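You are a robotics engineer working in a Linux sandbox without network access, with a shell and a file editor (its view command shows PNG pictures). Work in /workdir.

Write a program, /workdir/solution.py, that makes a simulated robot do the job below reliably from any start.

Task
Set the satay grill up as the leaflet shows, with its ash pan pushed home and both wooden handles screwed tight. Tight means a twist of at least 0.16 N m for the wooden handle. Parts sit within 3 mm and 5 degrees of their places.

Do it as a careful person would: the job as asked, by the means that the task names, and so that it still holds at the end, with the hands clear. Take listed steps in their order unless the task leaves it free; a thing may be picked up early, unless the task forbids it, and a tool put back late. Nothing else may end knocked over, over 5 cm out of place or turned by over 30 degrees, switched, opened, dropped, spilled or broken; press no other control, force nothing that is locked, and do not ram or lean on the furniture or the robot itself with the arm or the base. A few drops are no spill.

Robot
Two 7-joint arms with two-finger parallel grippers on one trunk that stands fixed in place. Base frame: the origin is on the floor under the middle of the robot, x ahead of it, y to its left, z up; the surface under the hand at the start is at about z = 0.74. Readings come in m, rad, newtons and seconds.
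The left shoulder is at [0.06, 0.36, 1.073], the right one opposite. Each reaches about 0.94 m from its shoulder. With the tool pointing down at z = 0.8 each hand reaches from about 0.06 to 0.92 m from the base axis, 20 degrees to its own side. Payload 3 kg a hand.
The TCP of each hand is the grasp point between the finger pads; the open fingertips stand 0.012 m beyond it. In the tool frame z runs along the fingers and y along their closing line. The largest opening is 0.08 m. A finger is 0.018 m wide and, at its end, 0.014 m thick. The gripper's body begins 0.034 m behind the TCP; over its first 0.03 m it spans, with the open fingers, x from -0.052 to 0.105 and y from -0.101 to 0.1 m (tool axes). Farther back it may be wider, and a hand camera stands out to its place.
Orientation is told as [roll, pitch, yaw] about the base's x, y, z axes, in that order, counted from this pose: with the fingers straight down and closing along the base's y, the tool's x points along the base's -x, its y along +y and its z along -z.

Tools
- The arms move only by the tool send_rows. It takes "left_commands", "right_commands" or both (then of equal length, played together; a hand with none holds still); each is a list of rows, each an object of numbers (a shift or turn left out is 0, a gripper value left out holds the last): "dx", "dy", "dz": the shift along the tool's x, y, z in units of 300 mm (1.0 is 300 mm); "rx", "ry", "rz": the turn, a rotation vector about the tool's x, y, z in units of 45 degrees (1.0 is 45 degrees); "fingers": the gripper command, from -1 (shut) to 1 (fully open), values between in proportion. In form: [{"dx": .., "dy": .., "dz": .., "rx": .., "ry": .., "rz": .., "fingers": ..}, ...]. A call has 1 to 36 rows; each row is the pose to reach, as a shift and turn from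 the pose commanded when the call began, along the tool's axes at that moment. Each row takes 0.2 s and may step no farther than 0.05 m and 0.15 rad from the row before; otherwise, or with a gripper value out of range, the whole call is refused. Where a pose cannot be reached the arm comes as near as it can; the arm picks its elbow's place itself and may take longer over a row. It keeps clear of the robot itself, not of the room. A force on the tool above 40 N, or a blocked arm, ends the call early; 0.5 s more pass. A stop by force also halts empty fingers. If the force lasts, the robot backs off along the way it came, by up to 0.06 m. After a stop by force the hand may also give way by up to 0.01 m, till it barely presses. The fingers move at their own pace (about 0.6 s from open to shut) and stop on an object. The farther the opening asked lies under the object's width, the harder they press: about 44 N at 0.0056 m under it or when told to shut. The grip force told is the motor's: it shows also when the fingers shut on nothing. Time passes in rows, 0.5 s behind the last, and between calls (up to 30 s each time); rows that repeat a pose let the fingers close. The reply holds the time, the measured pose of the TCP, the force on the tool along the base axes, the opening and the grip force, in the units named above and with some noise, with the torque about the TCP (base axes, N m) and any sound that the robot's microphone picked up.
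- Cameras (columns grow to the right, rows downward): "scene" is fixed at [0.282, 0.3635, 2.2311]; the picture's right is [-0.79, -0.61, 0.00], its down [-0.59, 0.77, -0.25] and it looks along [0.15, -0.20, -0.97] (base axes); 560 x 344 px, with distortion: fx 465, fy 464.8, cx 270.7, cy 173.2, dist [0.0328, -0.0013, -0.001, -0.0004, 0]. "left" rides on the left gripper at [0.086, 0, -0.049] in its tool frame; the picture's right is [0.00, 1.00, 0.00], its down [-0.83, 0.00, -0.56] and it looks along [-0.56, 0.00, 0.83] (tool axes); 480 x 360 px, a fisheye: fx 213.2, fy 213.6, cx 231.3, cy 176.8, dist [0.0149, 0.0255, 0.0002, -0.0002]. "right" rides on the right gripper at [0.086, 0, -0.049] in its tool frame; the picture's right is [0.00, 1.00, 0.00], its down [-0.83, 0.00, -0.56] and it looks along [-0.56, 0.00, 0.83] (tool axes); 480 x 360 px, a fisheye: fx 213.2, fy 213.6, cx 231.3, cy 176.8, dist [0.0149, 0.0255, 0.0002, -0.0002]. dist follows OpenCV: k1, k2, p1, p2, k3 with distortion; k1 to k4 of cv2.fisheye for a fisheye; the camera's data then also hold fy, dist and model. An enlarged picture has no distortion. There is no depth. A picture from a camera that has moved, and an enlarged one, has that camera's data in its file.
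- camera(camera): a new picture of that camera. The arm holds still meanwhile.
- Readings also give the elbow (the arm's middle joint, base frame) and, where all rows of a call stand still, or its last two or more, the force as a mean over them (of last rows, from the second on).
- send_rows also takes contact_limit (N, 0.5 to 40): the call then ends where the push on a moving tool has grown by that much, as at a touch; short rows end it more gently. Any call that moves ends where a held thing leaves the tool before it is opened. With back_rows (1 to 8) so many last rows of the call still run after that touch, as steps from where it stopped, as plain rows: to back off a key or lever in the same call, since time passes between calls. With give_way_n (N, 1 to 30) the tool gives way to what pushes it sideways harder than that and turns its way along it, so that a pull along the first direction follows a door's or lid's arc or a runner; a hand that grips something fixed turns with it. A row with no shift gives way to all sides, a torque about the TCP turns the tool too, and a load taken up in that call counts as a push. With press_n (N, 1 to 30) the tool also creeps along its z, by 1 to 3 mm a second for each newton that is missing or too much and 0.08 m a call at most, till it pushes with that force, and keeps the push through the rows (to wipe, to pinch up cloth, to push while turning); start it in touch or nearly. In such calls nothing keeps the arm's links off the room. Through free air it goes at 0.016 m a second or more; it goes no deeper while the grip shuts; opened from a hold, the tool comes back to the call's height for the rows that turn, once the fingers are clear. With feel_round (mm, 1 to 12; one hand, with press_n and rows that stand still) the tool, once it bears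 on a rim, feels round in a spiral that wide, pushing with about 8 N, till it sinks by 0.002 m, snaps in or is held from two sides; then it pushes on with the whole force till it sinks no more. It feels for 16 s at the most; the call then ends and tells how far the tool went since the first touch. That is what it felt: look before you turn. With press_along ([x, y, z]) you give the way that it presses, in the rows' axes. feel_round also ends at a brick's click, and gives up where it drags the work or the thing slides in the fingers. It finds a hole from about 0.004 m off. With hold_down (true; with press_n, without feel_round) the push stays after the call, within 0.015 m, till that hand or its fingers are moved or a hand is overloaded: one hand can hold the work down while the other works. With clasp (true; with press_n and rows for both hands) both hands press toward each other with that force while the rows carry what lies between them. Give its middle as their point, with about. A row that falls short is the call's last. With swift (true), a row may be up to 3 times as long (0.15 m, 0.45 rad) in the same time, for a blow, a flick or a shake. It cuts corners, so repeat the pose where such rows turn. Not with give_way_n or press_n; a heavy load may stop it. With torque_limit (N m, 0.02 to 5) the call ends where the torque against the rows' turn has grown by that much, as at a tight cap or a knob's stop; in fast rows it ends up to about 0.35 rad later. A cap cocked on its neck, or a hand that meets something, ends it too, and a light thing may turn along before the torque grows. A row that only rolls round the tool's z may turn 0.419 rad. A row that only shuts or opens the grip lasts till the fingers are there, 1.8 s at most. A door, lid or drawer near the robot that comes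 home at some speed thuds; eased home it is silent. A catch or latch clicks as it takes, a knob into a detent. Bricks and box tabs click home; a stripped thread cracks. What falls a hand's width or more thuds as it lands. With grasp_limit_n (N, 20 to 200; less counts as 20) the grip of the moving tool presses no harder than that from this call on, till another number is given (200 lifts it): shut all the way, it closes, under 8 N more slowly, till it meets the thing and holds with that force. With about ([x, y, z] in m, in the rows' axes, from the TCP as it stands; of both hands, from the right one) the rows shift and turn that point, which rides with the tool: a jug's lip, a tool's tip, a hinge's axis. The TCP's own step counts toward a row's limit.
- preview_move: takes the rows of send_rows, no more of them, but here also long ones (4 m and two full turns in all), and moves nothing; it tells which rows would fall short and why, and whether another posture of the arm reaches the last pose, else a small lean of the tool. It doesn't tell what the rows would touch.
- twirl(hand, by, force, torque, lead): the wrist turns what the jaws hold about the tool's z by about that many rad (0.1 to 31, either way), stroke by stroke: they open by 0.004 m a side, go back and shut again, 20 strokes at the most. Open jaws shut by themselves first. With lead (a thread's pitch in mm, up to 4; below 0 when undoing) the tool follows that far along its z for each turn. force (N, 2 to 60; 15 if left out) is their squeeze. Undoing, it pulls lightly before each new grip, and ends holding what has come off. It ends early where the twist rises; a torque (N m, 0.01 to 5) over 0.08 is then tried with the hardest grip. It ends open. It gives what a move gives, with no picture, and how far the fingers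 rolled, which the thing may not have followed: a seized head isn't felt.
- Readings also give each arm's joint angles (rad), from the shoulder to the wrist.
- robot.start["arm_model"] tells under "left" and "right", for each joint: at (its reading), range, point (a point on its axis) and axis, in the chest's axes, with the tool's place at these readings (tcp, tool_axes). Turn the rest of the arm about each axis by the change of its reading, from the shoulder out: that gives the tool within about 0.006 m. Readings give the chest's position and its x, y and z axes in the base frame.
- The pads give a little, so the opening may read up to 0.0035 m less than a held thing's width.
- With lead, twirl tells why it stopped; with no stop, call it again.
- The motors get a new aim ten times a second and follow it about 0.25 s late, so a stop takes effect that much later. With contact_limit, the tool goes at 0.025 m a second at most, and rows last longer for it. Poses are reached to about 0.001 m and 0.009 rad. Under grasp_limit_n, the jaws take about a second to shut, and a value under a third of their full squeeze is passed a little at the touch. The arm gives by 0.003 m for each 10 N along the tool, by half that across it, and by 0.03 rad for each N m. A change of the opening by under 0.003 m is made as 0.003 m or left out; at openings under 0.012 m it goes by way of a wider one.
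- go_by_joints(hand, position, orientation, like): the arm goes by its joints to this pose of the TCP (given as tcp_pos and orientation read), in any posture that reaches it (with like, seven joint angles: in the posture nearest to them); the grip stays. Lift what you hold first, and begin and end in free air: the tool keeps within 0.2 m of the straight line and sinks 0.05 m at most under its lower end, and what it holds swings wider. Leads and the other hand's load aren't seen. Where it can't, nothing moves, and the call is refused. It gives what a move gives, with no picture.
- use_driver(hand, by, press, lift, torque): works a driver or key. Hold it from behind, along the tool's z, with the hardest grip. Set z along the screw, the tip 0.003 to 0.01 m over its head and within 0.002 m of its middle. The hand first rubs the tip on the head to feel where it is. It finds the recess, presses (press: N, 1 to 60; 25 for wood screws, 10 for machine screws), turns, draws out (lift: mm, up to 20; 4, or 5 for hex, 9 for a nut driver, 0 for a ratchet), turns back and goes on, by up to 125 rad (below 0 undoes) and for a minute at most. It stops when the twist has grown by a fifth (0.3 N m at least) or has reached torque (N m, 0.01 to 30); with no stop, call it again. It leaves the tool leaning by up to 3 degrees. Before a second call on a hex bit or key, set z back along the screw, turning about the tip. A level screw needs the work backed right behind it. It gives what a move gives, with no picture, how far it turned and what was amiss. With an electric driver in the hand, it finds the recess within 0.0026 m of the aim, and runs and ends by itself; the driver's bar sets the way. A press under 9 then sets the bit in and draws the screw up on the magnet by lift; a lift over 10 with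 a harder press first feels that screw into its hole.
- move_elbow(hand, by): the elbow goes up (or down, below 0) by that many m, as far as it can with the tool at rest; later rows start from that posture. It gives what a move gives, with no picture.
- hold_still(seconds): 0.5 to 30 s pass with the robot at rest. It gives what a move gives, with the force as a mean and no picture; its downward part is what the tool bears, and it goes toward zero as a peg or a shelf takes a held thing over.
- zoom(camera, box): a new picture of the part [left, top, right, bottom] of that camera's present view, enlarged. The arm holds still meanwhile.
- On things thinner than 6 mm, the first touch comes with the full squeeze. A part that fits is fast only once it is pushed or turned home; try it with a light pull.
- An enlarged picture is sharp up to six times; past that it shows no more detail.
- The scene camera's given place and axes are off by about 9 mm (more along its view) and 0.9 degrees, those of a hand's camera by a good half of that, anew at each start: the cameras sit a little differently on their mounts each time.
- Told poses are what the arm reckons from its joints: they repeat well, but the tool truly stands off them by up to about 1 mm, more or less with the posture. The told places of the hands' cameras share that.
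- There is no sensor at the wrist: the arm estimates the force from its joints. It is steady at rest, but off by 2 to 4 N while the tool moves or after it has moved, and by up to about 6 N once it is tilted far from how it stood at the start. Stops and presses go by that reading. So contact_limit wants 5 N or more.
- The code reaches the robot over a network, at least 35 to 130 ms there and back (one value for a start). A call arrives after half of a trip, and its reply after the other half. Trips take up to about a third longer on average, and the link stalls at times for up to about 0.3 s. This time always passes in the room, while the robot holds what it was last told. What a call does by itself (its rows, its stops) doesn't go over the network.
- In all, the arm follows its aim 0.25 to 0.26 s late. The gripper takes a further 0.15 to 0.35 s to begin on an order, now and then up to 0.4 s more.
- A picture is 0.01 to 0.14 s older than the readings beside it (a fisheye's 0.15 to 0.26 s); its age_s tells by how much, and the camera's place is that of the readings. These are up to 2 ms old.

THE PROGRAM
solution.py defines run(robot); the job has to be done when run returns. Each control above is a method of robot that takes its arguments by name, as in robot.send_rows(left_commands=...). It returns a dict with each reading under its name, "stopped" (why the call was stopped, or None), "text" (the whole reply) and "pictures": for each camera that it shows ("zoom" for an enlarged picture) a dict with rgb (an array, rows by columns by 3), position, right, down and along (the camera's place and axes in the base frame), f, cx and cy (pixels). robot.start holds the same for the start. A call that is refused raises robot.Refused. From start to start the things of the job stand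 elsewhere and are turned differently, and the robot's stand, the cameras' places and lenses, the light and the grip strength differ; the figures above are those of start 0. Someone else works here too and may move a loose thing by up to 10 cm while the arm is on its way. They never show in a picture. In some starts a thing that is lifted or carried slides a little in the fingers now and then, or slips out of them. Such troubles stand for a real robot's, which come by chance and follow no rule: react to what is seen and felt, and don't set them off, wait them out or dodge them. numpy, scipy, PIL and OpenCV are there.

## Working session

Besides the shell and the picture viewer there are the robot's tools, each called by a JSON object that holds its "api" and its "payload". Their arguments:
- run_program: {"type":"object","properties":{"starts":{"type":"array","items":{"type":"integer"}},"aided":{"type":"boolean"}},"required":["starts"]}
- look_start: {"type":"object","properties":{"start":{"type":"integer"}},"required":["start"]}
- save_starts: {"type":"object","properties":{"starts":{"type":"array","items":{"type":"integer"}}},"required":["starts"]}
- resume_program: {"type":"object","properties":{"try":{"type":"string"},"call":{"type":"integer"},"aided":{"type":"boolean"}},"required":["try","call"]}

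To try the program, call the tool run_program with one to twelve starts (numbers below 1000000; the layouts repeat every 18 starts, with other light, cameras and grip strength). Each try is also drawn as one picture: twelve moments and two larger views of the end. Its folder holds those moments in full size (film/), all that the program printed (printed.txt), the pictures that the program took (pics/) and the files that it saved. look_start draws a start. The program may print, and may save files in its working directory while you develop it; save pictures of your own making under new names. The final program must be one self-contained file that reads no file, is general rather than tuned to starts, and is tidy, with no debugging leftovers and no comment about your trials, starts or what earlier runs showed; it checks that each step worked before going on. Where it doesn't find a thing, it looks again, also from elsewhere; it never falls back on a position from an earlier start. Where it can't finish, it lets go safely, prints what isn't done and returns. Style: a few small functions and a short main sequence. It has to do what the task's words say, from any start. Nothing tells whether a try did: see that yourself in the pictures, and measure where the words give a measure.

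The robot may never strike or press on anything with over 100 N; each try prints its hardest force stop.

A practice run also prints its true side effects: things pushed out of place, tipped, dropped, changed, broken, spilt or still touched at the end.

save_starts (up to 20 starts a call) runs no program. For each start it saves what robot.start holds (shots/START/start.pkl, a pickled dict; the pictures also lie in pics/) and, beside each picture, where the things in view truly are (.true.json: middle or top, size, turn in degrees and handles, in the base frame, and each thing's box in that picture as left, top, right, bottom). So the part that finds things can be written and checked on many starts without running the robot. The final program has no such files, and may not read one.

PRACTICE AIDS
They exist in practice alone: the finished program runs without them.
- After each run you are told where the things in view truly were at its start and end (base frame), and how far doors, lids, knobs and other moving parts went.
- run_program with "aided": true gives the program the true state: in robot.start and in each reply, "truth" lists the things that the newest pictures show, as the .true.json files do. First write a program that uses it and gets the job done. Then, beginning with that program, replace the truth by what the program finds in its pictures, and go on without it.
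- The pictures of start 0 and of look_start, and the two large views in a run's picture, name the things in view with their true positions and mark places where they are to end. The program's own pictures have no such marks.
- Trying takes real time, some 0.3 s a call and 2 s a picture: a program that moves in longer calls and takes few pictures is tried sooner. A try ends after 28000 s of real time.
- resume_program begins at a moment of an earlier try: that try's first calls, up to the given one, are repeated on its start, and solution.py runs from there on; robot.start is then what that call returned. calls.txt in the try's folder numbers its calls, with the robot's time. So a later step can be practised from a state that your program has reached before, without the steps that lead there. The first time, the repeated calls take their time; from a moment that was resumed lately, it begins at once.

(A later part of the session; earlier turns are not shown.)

```bash
cd /workdir && cat src/c_*.py src/d_*.py
```

```text
# ---------------------------------------------------------------- pictures

GAMMA = 2.2
FAR = 9


class View:
    """A picture from an arm's camera, and the hand that may hide things in it."""

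    def __init__(self, picture, arm):
        self.picture, self.arm, self.told = picture, arm, camera_pose(picture)
        self.hand, self.correction = (arm.hand, arm.pose), np.eye(4)
        self.image = cv2.GaussianBlur((picture["rgb"].astype(np.float32) + 25) ** GAMMA, (0, 0), 0.7)
        self.grain = np.median(steps_in(np.log(self.image))) + 0.01

    @property
    def pose(self):
        return self.correction @ self.told @ self.arm.mount_error

    def pixels(self, points):
        return project(self.picture, points)

    def trace(self, shape, pose, shown):
        """The pixels of some of a shape's edge points (pose: camera frame), and the edges' directions there."""
        pixels, ahead = (self.pixels(apply(pose, points.astype(pose.dtype)[shown]))
                         for points in (shape.points, shape.points + 0.5 * MM * shape.tangents))
        return pixels, unit(ahead - pixels)

    def inside(self, pixels):
        height, width = self.image.shape[:2]
        framed = ((pixels > 3) & (pixels < (width - 4, height - 4))).all(-1)
        return framed & (norm(pixels - (self.picture["cx"], self.picture["cy"]), axis=-1) < 1.12 * self.picture["f"])

    def sample(self, image, pixels):
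        pixels = pixels.astype(np.float32)
        return cv2.remap(image, pixels, None, cv2.INTER_LINEAR, borderMode=cv2.BORDER_REPLICATE)

    def hidden(self, points, blocks):
        """Whether each point (camera frame) lies behind one of the given shapes."""
        result = np.zeros(len(points), bool)
        for shape, pose in blocks:
            into = inv(pose) @ self.pose
            result |= shape.hides(apply(into, points), into[:3, 3], 1 * MM)
        return result

    def depths(self, shape, pose, reach):
        """How far off the shape is at each pixel, grown by about that much."""
        points, image = apply(inv(self.pose) @ pose, shape.cloud), np.full(self.image.shape[:2], FAR, np.float32)
        points = points[np.argsort(-norm(points, axis=1))]
        points = points[points[:, 2] > 0.025]
        for (u, v), depth in zip(self.pixels(points).round().astype(int), norm(points, axis=1)):
            cv2.circle(image, (u, v), round(reach * self.picture["f"] / depth), depth, -1)
        return image


def camera_pose(picture):
    pose = shift(*picture["position"])
    axes = np.c_[picture["right"], picture["down"], picture["along"]]
    pose[:3, :3] = Rotation.from_matrix(axes).as_matrix()
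    return pose


def project(picture, points):
    """The pixels of points that are given in the camera's frame, in a fisheye or an enlarged picture."""
    angle = np.arctan2(norm(points[..., :2], axis=-1, keepdims=True), points[..., 2:])
    if "dist" in picture:
        radius = angle * (1 + sum(k * angle ** (2 * i + 2) for i, k in enumerate(picture["dist"])))
    else:
        radius = np.tan(angle.clip(max=1.5))
    return unit(points[..., :2]) * radius * (picture["f"], picture.get("fy", picture["f"])) + (picture["cx"], picture["cy"])


def steps_in(colours):
    return norm(colours[:, 2:] - colours[:, :-2], axis=2)


def edges_across(view, pixels, along, reach):
    """The edges on a line across each pixel: their ratings from 0 to 1 and their exact offsets."""
    line = pixels[:, None] + np.arange(-reach - 1, reach + 2)[:, None] * along[:, None, ::-1] * (1, -1)
    colours = sum(view.sample(view.image, line + k * along[:, None]) for k in (-2, 0, 2))
    step, contrast = steps_in(colours), steps_in(np.log(colours)) / view.grain
    left, right = np.roll(step, 1, 1), np.roll(step, -1, 1)
    peak = (step > left) & (step >= right)
    peak[:, [0, -1]] = False
    offsets = np.where(peak, (right - left) / (2 * (2 * step - left - right) + 1e-6), 0)
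    return peak * contrast ** 2 / (contrast ** 2 + 14), offsets + np.arange(-reach, reach + 1)


def measure(shape, view, placing, blocks, x, reach):
    """For each edge point that shows: the edges across it, and how many pixels it moves
    across per unit of each unknown."""
    pose = placing(x, view)
    shown = shape.outline(inv(pose)[:3, 3])
    shown = shown[view.inside(view.pixels(apply(pose, shape.points[shown])))]
    shown = shown[~view.hidden(apply(pose, shape.points[shown]), blocks)]
    if not len(shown):
        return np.zeros((0, 2 * reach + 1)), np.zeros((0, 2 * reach + 1)), np.zeros((0, len(x)))
    points, (pixels, along) = shape.points[shown], view.trace(shape, pose, shown)
    moves = [view.pixels(apply(placing(x + step, view), points)) - pixels for step in np.eye(len(x)) * 0.01]
    return *edges_across(view, pixels, along, reach), (moves * along[:, ::-1] * (1, -1)).sum(-1).T / 0.01


def search_edges(peaks, slopes):
    """A shrinking random search for the change of the unknowns that meets the most edges."""
    random, size, reach = np.random.default_rng(0), slopes.shape[1], peaks.shape[1] // 2
    mean, spread = np.zeros(size), np.eye(size)
    rows = np.arange(len(peaks))
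    for _ in range(10):
        width = np.sqrt(((slopes @ spread) * slopes).sum(1).mean())
        smooth = gaussian_filter1d(peaks, max(0.7, width / 6), axis=1, mode="constant")
        tries = np.vstack([mean, random.multivariate_normal(mean, spread, 500)])
        columns = np.clip((tries @ slopes.T).round().astype(int) + reach, 0, 2 * reach)
        best = tries[np.argsort(-smooth[rows, columns].mean(1))[:25]]
        mean, spread = best[:8].mean(0), 0.7 * np.cov(best.T) + 0.2 * spread
    return mean


def fit(sights, size):
    """Fits shapes to the edges in pictures. A sight is a shape, a view, placing(x, view) and what
    may hide the shape. The placing is the shape's pose in the camera's frame for unknowns x, each
    expected within about 1. Gives x and the share of the edges that were found."""
    x, share = np.zeros(size), 0.0
    for reach, width in [(60, None), (6, 2.0), (5, 1.2), (4, 0.8), (4, 0.8)]:
        peaks, offsets, slopes = map(np.vstack, zip(*(measure(*sight, x, reach) for sight in sights)))
        if len(peaks) < 12:
            return x, 0.0
        if width is None:
            few = slice(None, None, 1 + len(peaks) // 1200)
            x = search_edges(peaks[few], slopes[few])
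            continue
        change = np.zeros(size)
        for _ in range(6):
            weights = peaks * np.exp(-0.5 * ((offsets - (slopes @ change)[:, None]) / width) ** 2)
            normal = slopes.T @ (slopes * weights.sum(1)[:, None]) + 4 * np.eye(size)
            change = np.linalg.solve(normal, slopes.T @ (weights * offsets).sum(1) - 4 * x)
        x, share = x + change, (weights.max(1) > 0.25).mean()
    return x, share


def fit_pose(shape, pose, views, axes, spread, blocks=()):
    """Fits a pose that may be off by about the spread: mm along and degrees about the axes."""
    free = np.diag(spread * MM_AND_DEG)[np.array(spread) > 0]

    def moved(x):
        return axes @ nudge(x @ free) @ inv(axes) @ pose

    def placing(x, view):
        return inv(view.pose) @ moved(x)

    x, share = fit([(shape, view, placing, [view.hand, *blocks]) for view in views], len(free))
    return moved(x), share


# ---------------------------------------------------------------- finding things

TABLE = 0.74
CELL = 3 * MM
CORNER = np.array([0.15, -0.85])
CELLS = CORNER + CELL * np.indices((360, 620)).transpose(1, 2, 0)
STAND = (abs(CELLS) < (0.2, 0.54)).all(-1)
PIT = 200
MARGINS = (2, 5, 9, 14)
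CROWDING = np.array([np.inf, 3, 1, 0.3, 0])
SEEN, GLIMPSED = 0.45, 0.25


@dataclass(eq=False)
class Thing:
    """A thing and its pose; seat is its place in the grill's frame once it is fitted."""
    kind: Kind
    pose: np.ndarray
    seat: np.ndarray = None

    @property
    def body(self):
        return self.kind.shape, self.pose

    @property
    def middle(self):
        return apply(self.pose, self.kind.shape.middle)[0]


def on_table(pose):
    return flat(*pose[:2, 3], TABLE, yaw_of(pose))


def ramp(values, start, end):
    return np.clip((values - start) / (end - start), 0, 1)


def plane_at(height, cells=CELLS):
    return np.dstack([cells, np.full(cells.shape[:2], TABLE + height * MM)])


def colours_in(view):
    """How much each pixel looks like each stuff, judged against the table's own colour."""
    light = np.log(cv2.GaussianBlur(view.picture["rgb"].astype(np.float32), (0, 0), 0.8) + 8)
    tint = light - light[..., 1:2] * np.float32([1, 0, 1])
    if view.arm.table_tint is None:
        pixels = view.pixels(apply(inv(view.pose), plane_at(0)[110:240:3, 110:490:3]))
        view.arm.table_tint = np.median(view.sample(tint, pixels)[view.inside(pixels)], 0)
    red, bright, blue = (tint - view.arm.table_tint).transpose(2, 0, 1)
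    colours = {"table": ramp(blue, 0.22, 0.1) * ramp(abs(red), 0.16, 0.08),
               "wood": ramp(red + blue / 4, 0.09, 0.17) * ramp(red, -0.02, 0.06),
               "blue": ramp(blue - red, 0.75, 0.95) * ramp(blue, 0.45, 0.6)}
    colours["metal"] = 1 - sum(colours.values()).clip(max=1)
    colours["dark"] = colours["metal"] * ramp(bright, -0.6, -1.0)
    colours["any"] = 1 - colours["table"]
    return colours


def footprint(shape, pose):
    """The cells that the shape covers, in a square with the pose's place in its middle."""
    half = int(norm(apply(pose, shape.cloud)[:, :2], axis=1).max() / CELL) + 6
    image = np.zeros((8 * half + 4, 8 * half + 4), np.float32)
    for solid in shape.solids:
        corners = (apply(pose, solid)[:, 1::-1] / CELL + half + 0.5) * 4
        cv2.fillConvexPoly(image, cv2.convexHull(corners.astype(np.int32)), 1)
    return cv2.resize(image, None, fx=0.25, fy=0.25, interpolation=cv2.INTER_AREA)


def disc(radius):
    return cv2.getStructuringElement(cv2.MORPH_ELLIPSE, (2 * radius + 1, 2 * radius + 1))


def values_at(grid, points, step=CELL):
    cells = ((points[..., :2] - CORNER) / step).astype(int)
    return grid.take(np.ravel_multi_index(cells.T, grid.shape, mode="clip")).T


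class Relief:
    """The heights of things on a millimetre grid, grown by several margins."""

    def __init__(self, things, heaps):
        heights = np.full(3 * np.array(heaps.shape), -PIT, np.int16)
        solids = [apply(thing.pose, solid) for thing in things for solid in thing.kind.shape.solids]
        for solid in sorted(solids, key=lambda solid: solid[:, 2].max()):
            corners = ((solid[:, :2] - CORNER) / MM).round().astype(np.int32)[:, ::-1]
            cv2.fillConvexPoly(heights, cv2.convexHull(corners), round((solid[:, 2].max() - TABLE) / MM))
        heights = np.maximum(heights, heaps.astype(np.int16).repeat(3, 0).repeat(3, 1))
        self.floors = []
        for margin, more in zip(MARGINS, np.diff(MARGINS, prepend=0)):
            heights = cv2.dilate(heights, disc(more))
            self.floors.append(heights + np.where(heights > 0, margin, 3).astype(np.int16))

    def crowding(self, cloud, poses, over=0.0):
        """How much speaks against each pose of the points; without end where they would touch."""
        poses = (shift(*-CORNER, over - TABLE) @ np.reshape(poses, (-1, 4, 4)) / MM).astype(np.float32)
        result = np.zeros(len(poses))
        for i, pose in enumerate(poses):
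            x, y, z = pose[:3, :3] @ cloud.T.astype(np.float32) + pose[:3, 3:]
            cells = np.ravel_multi_index((x.astype(int), y.astype(int)), self.floors[0].shape, mode="clip")
            result[i] = CROWDING[sum((z >= floor.take(cells)).all() for floor in self.floors)]
        return result

    def dropped(self, cloud, poses):
        """The poses, each lowered or raised till the points just bear on something."""
        points = apply(poses, cloud)
        floors = values_at(self.floors[0], points, MM) - MARGINS[0]
        poses[:, 2, 3] += (TABLE + floors * MM - points[..., 2]).max(1)
        return poses


def scattered(shape, poses, random, slide, tilt, yaw):
    """Each pose shifted and turned about the shape's middle at random, by about that much."""
    noise = random.normal(size=(len(poses), 6)) * np.c_[slide, slide, slide, tilt, tilt, yaw]
    turns = Rotation.from_rotvec(noise[:, 3:] * (0, 0, 1)) * Rotation.from_rotvec(noise[:, 3:] * (1, 1, 0))
    moved = poses.copy()
    moved[:, :3, :3] = turns.as_matrix() @ poses[:, :3, :3]
    moved[:, :3, 3] += noise[:, :3] + (poses - moved)[:, :3, :3] @ shape.middle
    return moved


@cache
def outlines(shape):
    """Directions all round a shape, and some of the edge points that show from each."""
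    directions = Rotation.create_group("I").apply(unit(np.array([0.13, 0.31, 0.94])))
    shown = [shape.outline(shape.middle + 0.4 * direction) for direction in directions]
    return directions, np.array([some[np.linspace(0, len(some) - 1, 48).astype(int)] for some in shown])


class Clues:
    """What a view shows beside the things that are struck out: colours, edges, and how far it is free.
    An edge is a vector at twice its angle, so that it does not matter which of its sides is brighter."""

    def __init__(self, view):
        self.view, self.colours = view, colours_in(view)
        self.free = FAR * view.inside(np.indices(view.image.shape[1::-1]).T).astype(np.float32, order="C")
        light = np.log(view.image) / np.float32(4 * view.grain)
        squares = ((cv2.Sobel(light, -1, 1, 0) + 1j * cv2.Sobel(light, -1, 0, 1)) ** 2).sum(2)
        self.edges = np.dstack([squares.real, squares.imag]) / (abs(squares)[..., None] + 14)
        self.strike(*view.hand, [], 8 * MM)

    def strike(self, shape, pose, blocks, reach=4 * MM):
        placed = inv(self.view.pose) @ pose
        shown = shape.outline(inv(placed)[:3, 3])
        shown = shown[~self.view.hidden(apply(placed, shape.points[shown]), blocks)]
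        pixels, along = self.view.trace(shape, placed, shown)
        cv2.polylines(self.edges, np.stack([pixels - along, pixels + along], 1).round().astype(np.int32), False, 0, 3)
        self.free = np.minimum(self.free, self.view.depths(shape, pose, reach))

    def match(self, kind, poses, blur):
        """How well the view agrees with a thing at each of the poses."""
        view, shape, placed = self.view, kind.shape, (inv(self.view.pose) @ poses).astype(np.float32)
        directions, shown = outlines(shape)
        shown = shown[((inv(placed)[:, :3, 3] - shape.middle) @ directions.T).argmax(1)]
        pixels, along = view.trace(shape, placed, shown)
        seen = norm(apply(placed, shape.points[shown]), axis=2) < view.sample(self.free, pixels) + 8 * MM
        x, y = np.moveaxis(along, 2, 0)
        edges = dot(view.sample(cv2.GaussianBlur(self.edges, (0, 0), blur), pixels), np.dstack([y * y - x * x, -2 * x * y]))
        stuff = view.sample(self.colours[kind.colour], 0.7 * pixels + 0.3 * pixels.mean(1, keepdims=True))
        return (seen * edges[..., 0]).mean(1) * (0.1 + (seen * stuff).sum(1) / (seen.sum(1) + 1))


class Overview:
    """The table as many views show it. What is known is struck out, and earlier heaps are left aside."""

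    def __init__(self, views, heaps):
        self.views, self.clues, self.known = views, [Clues(view) for view in views], []
        bare = cv2.erode((self.level(0, "table")[0] > 0.6).astype(np.uint8), disc(2))
        patches = cv2.findContours(bare, cv2.RETR_EXTERNAL, cv2.CHAIN_APPROX_SIMPLE)[0]
        outline = np.vstack([patch for patch in patches if cv2.contourArea(patch) > max(map(cv2.contourArea, patches)) / 6])
        self.top = cv2.fillConvexPoly(0 * bare, cv2.boxPoints(cv2.minAreaRect(outline)).astype(np.int32), 1)
        self.open = cv2.erode(self.top * (heaps == 0), disc(2), borderValue=0)

    def strike(self, *things):
        self.known += things
        for thing, clues in product(things, self.clues):
            clues.strike(*thing.body, [other.body for other in things if other is not thing])

    def level(self, height, *colours):
        """For each cell at that height: the share of the views that show each colour there."""
        points, sums = plane_at(height), 0
        for view, clues in zip(self.views, self.clues):
            near, mask = apply(inv(view.pose), points).astype(np.float32), np.float32(clues.free == FAR)
            layers = np.dstack([mask * clues.colours[colour] for colour in colours] + [mask])
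            weight = ramp(norm(near, axis=-1, keepdims=True), 0.85, 0.35) ** 2
            sums = sums + weight * view.sample(layers, view.pixels(near))
        return ((sums[..., :-1] + 0.01) / (sums[..., -1:] + 0.02)).astype(np.float32).transpose(2, 0, 1)

    def match(self, kind, poses, blur=1):
        """How well the five most telling views agree with a thing at each of the poses."""
        points = apply(poses, kind.shape.sketch[::4])
        clear = (values_at(self.open, points) * (points[..., 2] > TABLE - 4 * MM)).mean(1)
        return clear * np.sort([clues.match(kind, poses, blur) for clues in self.clues], 0)[-5:].mean(0).clip(0)

    def guesses(self, kind, count):
        """For each way to rest: where the footprint best matches the kind's colour, with table round it."""
        stuff, table = self.level(kind.height, kind.colour, "table")
        stuff, table = stuff ** 3 * self.open, np.maximum(1 - (1 - table) ** 3, 1 - self.top)
        for rest in kind.rests:
            poses = [turn(z=yaw * DEG) @ rest for yaw in range(0, kind.period_on(rest), 3)]
            scores = []
            for pose in poses:
                inner = footprint(kind.shape, pose)
                rim = cv2.dilate(inner, disc(4)) - cv2.dilate(inner, disc(1))
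                scores.append(cv2.filter2D(stuff, -1, inner / inner.sum()) * cv2.filter2D(table, -1, rim / rim.sum()))
            best, which = np.max(scores, 0), np.argmax(scores, 0)
            for _ in range(count):
                i, j = np.unravel_index(best.argmax(), best.shape)
                yield shift(*CELLS[i, j], TABLE) @ poses[which[i, j]], best[i, j]
                cv2.circle(best, (j, i), 25 if kind is GRILL else 7, 0, -1)

    def accept(self, kind, fits, least):
        """Strikes out the best of the fits, if it is rated that well."""
        ratings = [share * self.match(kind, pose[None])[0] ** 0.5 for pose, share in fits]
        if max(ratings, default=0) > least:
            pose = fits[np.argmax(ratings)][0]
            if kind is POT:
                pose = max(pose, pose @ MOUTH @ turn(x=PI), key=self.hollowness)
            self.strike(Thing(kind, kind.upright(pose)))

    def hollowness(self, pot):
        """How dark the pot's mouth shows. Its outline alone is the same from both ends."""
        weights, darks = [], []
        for view, clues in zip(self.views, self.clues):
            mouth = inv(view.pose) @ pot @ MOUTH
            pixel = view.pixels(mouth[None, None, :3, 3])
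            shown = view.sample(clues.free, pixel).item() > norm(mouth[:3, 3])
            weights.append(shown * max(0, -unit(mouth[:3, 3]) @ mouth[:3, 2]) ** 2)
            darks.append(1 / view.sample(view.image, pixel).sum() ** 0.5)
        return np.dot(weights, darks) / (sum(weights) + 0.05)

    def find_on_table(self, kind, least=0.4):
        fits = []
        for pose, score in self.guesses(kind, 3):
            for guess in (pose, reversed_end_for_end(kind, pose))[:1 + (kind.period_on(pose) == 360)]:
                fitted, share = fit_resting(kind, guess, self.views, self.known)
                fits.append((fitted, share * score ** 0.5))
        self.accept(kind, fits, least)

    def find_shield_in_block(self):
        blocks = [thing.body for thing in self.known]
        self.accept(SHIELD, [fit_pose(SHIELD.shape, pose @ place(0, 0, 8), self.views, pose, (15, 1, 0, 0, 0, 0.5), blocks)
                             for shape, pose in blocks if shape is BLOCK.shape], 0.3)

    def candidates(self, kind, hints):
        """Drops the shape in many ways round the hints, and breeds the poses that match best."""
        random, shape, count = np.random.default_rng(), kind.shape, 30000
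        starts = [*hints, *(on_table(hint) @ rest for hint in hints for rest in kind.rests)]
        sizes = np.exp(random.uniform(np.log([5 * MM, DEG, 2 * DEG]), np.log([0.12, 1.6, 2]), (count, 3)))
        poses = scattered(shape, random.choice(starts, count), random, *sizes.T)
        poses = np.vstack([hints, Relief(self.known, 0 * self.open).dropped(shape.sketch, poses)])
        scores = self.match(kind, poses, 3)
        for kept, size, blur in [(400, 10, 3), (200, 7, 2.5), (100, 6, 2), (50, 4, 1.5), (25, 3, 1), (10, 2, 1)]:
            sizes = np.tile(np.linspace(0, size * MM, 6000 // kept), kept)
            poses = poses[np.argsort(-scores)[:kept]].repeat(6000 // kept, 0)
            poses = scattered(shape, poses, random, sizes, sizes / shape.radius, sizes / shape.radius)
            scores = self.match(kind, poses, blur).reshape(kept, -1)
            poses, scores = poses.reshape(kept, -1, 4, 4)[range(kept), scores.argmax(1)], scores.max(1)
        return [*poses, *hints]

    def find_anywhere(self, kind, hints):
        """Seeks a thing in any pose, such as one that has fallen onto something."""
        hints, blocks = hints + [guess for guess, _ in self.guesses(kind, 1)], [thing.body for thing in self.known]
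        self.accept(kind, [fit_freely(kind, pose, self.views, blocks, 2) for pose in self.candidates(kind, hints)], 0.15)

    def heaps(self):
        """Heights (mm) to keep over the other things on the table. They may rise toward the back;
        the widest one, the leaflet, does so steeply. Between the table and the robot's stand the hands may go lower."""
        table = self.level(0, "table")[0]
        doubtful, covered = (cv2.morphologyEx(self.top * (table < limit), cv2.MORPH_OPEN, disc(3)) for limit in (0.55, 0.25))
        labels = cv2.connectedComponents(doubtful)[1] * covered
        outlines = [cv2.convexHull(cv2.findNonZero(np.uint8(labels == label))) for label in np.unique(labels)[1:]]
        heights = np.zeros(table.shape)
        for rank, outline in enumerate(sorted(outlines, key=lambda outline: -np.ptp(outline[..., 0]))):
            inside = cv2.fillConvexPoly(0 * covered, outline, 1)
            depth = inside.cumsum(0) * CELL / MM
            heights = np.maximum(heights, inside * (25 + 0.4 * depth if rank else 12 + 2 * depth))
        grown = cv2.dilate(self.top, disc(3))
        return np.where(STAND, 15, heights.clip(max=280) - PIT * (grown.cumsum(0) == 0) * grown.any(0))


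def reversed_end_for_end(kind, pose):
    pivot = shift(*apply(pose, kind.shape.cloud).mean(0))
    return pivot @ turn(z=PI) @ inv(pivot) @ pose


def fit_resting(kind, pose, views, others, slack=4):
    """Fits a thing that keeps its height and may be off by some millimetres."""
    spread = (slack, slack, 0, 0, 0, (kind.period_on(pose) > 1) * min(8, slack * MM / kind.shape.radius / DEG))
    axes = shift(*apply(pose, kind.shape.middle)[0])
    return fit_pose(kind.shape, pose, views, axes, spread, [other.body for other in others])


def fit_freely(kind, pose, views, blocks, slack):
    """Fits a thing that may be off by about that many millimetres, in any direction."""
    degrees = min(2 * slack, slack * MM / kind.shape.radius / DEG)
    spread = (slack, slack, slack, degrees, degrees, degrees * (kind.spin > 30))
    return fit_pose(kind.shape, pose, views, pose @ shift(*kind.shape.middle), spread, blocks)


def calibrate(views, grill):
    """Fits the grill and the open fingertips together with how each camera sits on its hand."""
    arms = list(dict.fromkeys(view.arm for view in views))
    spreads = np.array([(4, 4, 1, 0, 0, 1.5)] + [(3.5, 3.5, 6, 0.35, 0.35, 0.35)] * len(arms)) * MM_AND_DEG

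    def poses(x):
        return [nudge(twist) for twist in x.reshape(-1, 6) * spreads]

    def tool_placing(x, view):
        return inv(view.arm.mount @ poses(x)[1 + arms.index(view.arm)])

    def grill_placing(x, view):
        return inv(view.told @ poses(x)[1 + arms.index(view.arm)]) @ grill @ poses(x)[0]

    x, share = fit([(GRILL.shape, view, grill_placing, [view.hand]) for view in views]
                   + [(FINGERTIPS, view, tool_placing, []) for view in views], spreads.size)
    change, *errors = poses(x)
    return on_table(grill @ change), share, dict(zip(arms, errors))
```

```bash
cd /workdir && cat src/e_*.py
```

```text
# ---------------------------------------------------------------- arms

SHOULDER = np.array([0.06, 0.36, 1.073])
UPPER_ARM, FOREARM, WRIST_OFFSET, WRIST_TO_TCP = 0.3266, 0.3928, 0.088, 0.207
HAND_BALLS = np.array([(0, -60, -70), (0, 60, -70), (60, 0, -70), (0, 0, -140), (0, 0, -200), (0, 0, -260)]) * MM
BALL_RADIUS = 0.058


def angle_about(axis, a, b):
    return np.arctan2(dot(np.cross(a, b), axis), dot(a, b))


class Posture:
    """About how an arm stands at each of many tool poses, with its elbow on top: its joints,
    balls that cover it, and its slack (under 0: out of reach; 1: at ease)."""

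    def __init__(self, side, tools):
        shoulder, along, up = SHOULDER * (1, side, 1), tools[..., :3, 2], np.array([0, 0, 1])
        wrist = flange = tools[..., :3, 3] - WRIST_TO_TCP * along - shoulder
        for _ in range(5):
            span, ahead = norm(wrist, axis=-1, keepdims=True), unit(wrist * (1, 1, 0))
            rise = np.arcsin(wrist[..., 2:] / span)
            at_shoulder, at_wrist = (np.arccos(np.clip((a * a + span * span - b * b) / (2 * a * span), -1, 1))
                                     for a, b in ((UPPER_ARM, FOREARM), (FOREARM, UPPER_ARM)))
            pitch, across = rise - at_wrist - 0.212, np.cross(up, ahead)
            forearm = np.cos(pitch) * ahead + np.sin(pitch) * up
            hinge = np.cross(forearm, along) + 0.8 * (across - dot(across, along) * along)
            out = np.cross(along, unit(hinge))
            wrist = flange - WRIST_OFFSET * out
        roll, bend = angle_about(forearm, across, hinge), angle_about(unit(hinge), forearm, along)
        twist = (side * angle_about(-along, out, -tools[..., :3, 0]) + 1.25 * PI) % (2 * PI) - PI
        self.joints = np.concatenate([
            -side * np.arctan2(ahead[..., 1:2], ahead[..., :1]), 1.315 - rise - at_shoulder, 0 * span,
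            0.467 + at_shoulder + at_wrist, -side * roll, bend, twist - PI / 4], -1)
        self.slack = np.concatenate([
            (0.706 - span) / 0.03, (2.2 - abs(roll)) / 0.6, (bend + 0.45) / 0.3, (2.75 - abs(twist)) / 0.5,
            (norm(hinge, axis=-1, keepdims=True) - 0.3) / 0.3, (dot(wrist, ahead) - 0.17) / 0.05], -1).min(-1).clip(max=1)
        elbow = UPPER_ARM * (np.cos(rise + at_shoulder) * ahead + np.sin(rise + at_shoulder) * up)
        links = np.stack([shoulder + elbow + t * (wrist - elbow) for t in np.linspace(0, 1, 7)], -2)
        self.span = span[..., 0]
        self.balls = np.concatenate([links, apply(tools, HAND_BALLS)], -2)
        self.wrist = links[..., -1:, :] + 0.07 * np.stack([-forearm, 0 * wrist, unit(hinge), -unit(hinge)], -2)

    def ease(self, relief, moved=np.eye(4)):
        """The slack, or less where the wrist or the end of the forearm comes down near something."""
        points = apply(moved, self.wrist)[..., None, :] + BALL_RADIUS * unit(box((-2, 0, 2), (-2, 0, 2), (-1, -3)))
        room = (points[..., 2] - TABLE - values_at(relief.floors[-1], points, MM) * MM).min((-1, -2))
        return np.minimum(self.slack, room / 0.03)


def apart(balls, others):
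    """How far one arm stays from the other."""
    return norm(balls[..., None, :] - others[..., None, :, :], axis=-1).min((-1, -2)) - 2 * BALL_RADIUS


def straight(a, b, step=0.035, swing=0.11):
    distance, angle = gap(a, b)
    return between(a, b, int(max(distance / step, angle / swing)) + 1)


def sweep(a, b, long_way=False):
    """Poses on the straight way from a to b that turn about the vertical and lean evenly."""
    ends = []
    for pose in (a, b):
        w, x, y, z = Rotation.from_matrix((pose @ DOWN)[:3, :3]).as_quat(scalar_first=True)
        yaw = 2 * np.arctan2(z, w)
        ends.append(np.r_[pose[:3, 3], yaw, twist_of(turn(z=-yaw) @ pose @ DOWN)[3:5]])
    change = ends[1] - ends[0]
    change[3] = (change[3] + PI) % (2 * PI) - PI
    change[3] -= long_way * np.sign(change[3]) * 2 * PI
    count = int(max(norm(change[:3]) / 0.035, norm(change[3:]) / 0.11)) + 1
    steps = (ends[0] + change * i / count for i in range(1, count + 1))
    return [flat(*step[:4]) @ turn(*step[4:]) @ DOWN for step in steps]


def row(move):
    twist = twist_of(move) / ([0.3] * 3 + [PI / 4] * 3)
    return dict(zip(("dx", "dy", "dz", "rx", "ry", "rz"), map(float, twist)))


class Link:
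    """The robot's controls, with its newest readings."""

    def __init__(self, robot):
        self.robot, self.readings = robot, dict(robot.start)

    def call(self, control, **arguments):
        try:
            reply = getattr(self.robot, control)(**arguments)
        except self.robot.Refused as refusal:
            raise Trouble(f"the robot refused {control}: {refusal}") from None
        self.readings.update(reply)
        return reply

    def drive(self, paths, opening=None, **options):
        """Leads each arm through its poses. Tells why the move was stopped, if it was."""
        fingers = {} if opening is None else {"fingers": opening / 0.04 - 1}
        paths = {arm: [*path, path[-1]] for arm, path in paths.items()}
        for first in range(0, max(map(len, paths.values())), 36):
            commands = {f"{arm.name}_commands": [row(inv(arm.pose) @ pose) | fingers for pose in path[first:first + 36]]
                        for arm, path in paths.items()}
            stopped = self.call("send_rows", **commands, **options)["stopped"]
            if stopped:
                return stopped
        return None


class Arm:
    """One arm with its gripper and its camera."""

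    def __init__(self, link, name, side):
        self.link, self.name, self.side = link, name, side
        self.parked = flat(0.48, 0.03 + side * 0.6, 1.04, -side * 1.15) @ DOWN @ turn(y=-0.35)
        self.parked_balls = self.posture(self.parked).balls
        self.picture = link.readings["pictures"][name]
        self.mount, self.mount_error = inv(self.pose) @ camera_pose(self.picture), np.eye(4)
        self.table_tint = None
        self.load = None        # the thing between the fingers
        self.held = None        # ... its pose in the tool's frame
        self.taken_at = None    # ... and where it was picked up
        self.mishaps = []       # the poses at which a step went wrong

    def reading(self, key):
        return self.link.readings[f"{self.name}_{key}"]

    @property
    def pose(self):
        pose = shift(*self.reading("tcp_pos"))
        pose[:3, :3] = Rotation.from_euler("xyz", self.reading("orientation")).as_matrix()
        return pose @ DOWN

    @property
    def hand(self):
        return hand_shape(2 * round(self.reading("opening") / (2 * MM)))

    @property
    def cloud(self):
        """Points on the hand and on its load, in the tool's frame."""
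        load = [apply(self.held, self.load.kind.shape.cloud)] if self.load else []
        return np.vstack([self.hand.cloud, *load])

    @property
    def balls(self):
        return self.posture(self.pose).balls

    def posture(self, tools):
        return Posture(self.side, np.asarray(tools))

    def look(self):
        return View(self.link.call("camera", camera=self.name)["pictures"][self.name], self)

    def zoom(self, points):
        """An enlarged picture of the points."""
        pixels = project(self.picture, apply(inv(self.pose @ self.mount), points))
        middle, half = (pixels.min(0) + pixels.max(0)) / 2, np.clip(np.ptp(pixels, axis=0).max() / 2, 40, 170)
        middle = middle.clip(half, np.array(self.picture["rgb"].shape[1::-1]) - half)
        frame = [round(edge) for edge in (*middle - half, *middle + half)]
        return View(self.link.call("zoom", camera=self.name, box=frame)["pictures"]["zoom"], self)

    def follow(self, path, opening=None, **options):
        stopped = self.link.drive({self: path}, opening, **options)
        distance, angle = gap(self.pose, path[-1])
        if stopped or distance > 0.012 or angle > 0.06:
            raise Trouble(f"the {self.name} hand did not get where it was sent ({stopped})")

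    def settle(self, target):
        """Goes straight to a near pose and takes out what is left of the error."""
        for _ in range(3):
            self.follow(straight(self.pose, target, 0.015), contact_limit=15)
            distance, angle = gap(self.pose, target)
            if distance < 0.6 * MM and angle < 0.35 * DEG:
                return

    def feel(self, target, within):
        """Goes slowly toward a pose till it is there or touches; tells whether it came within that many mm.
        The force reading is rough, so it tries twice. Without a touch, a stretched arm may lag a little more."""
        for _ in range(2):
            touched = self.link.drive({self: straight(self.pose, target, 0.004)}, contact_limit=10)
            if gap(self.pose, target)[0] < (within if touched else within + 2) * MM:
                return True
        return False

    def lift_elbow(self):
        if self.balls[0, 2] - self.reading("elbow")[2] > 0.025:
            self.link.call("move_elbow", hand=self.name, by=0.2)

    def untwist(self):
        """Brings the joints back, if the shoulder has turned over. The hand has to be in free air."""
        joints = self.posture(self.pose).joints
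        if abs(joints - self.reading("joint angles")).max() > 1.5:
            self.link.call("go_by_joints", hand=self.name, position=self.reading("tcp_pos"),
                           orientation=self.reading("orientation"), like=joints.tolist())

    def grip(self, opening):
        self.link.call("send_rows", **{f"{self.name}_commands": [{"fingers": opening / 0.04 - 1}]})

    def close_on(self, grasp):
        """Shuts the fingers; tells whether they hold something of the grasp's width."""
        self.grip(0)
        return max(0.6, grasp.width - 6) < self.reading("opening") / MM < grasp.width + 3
```

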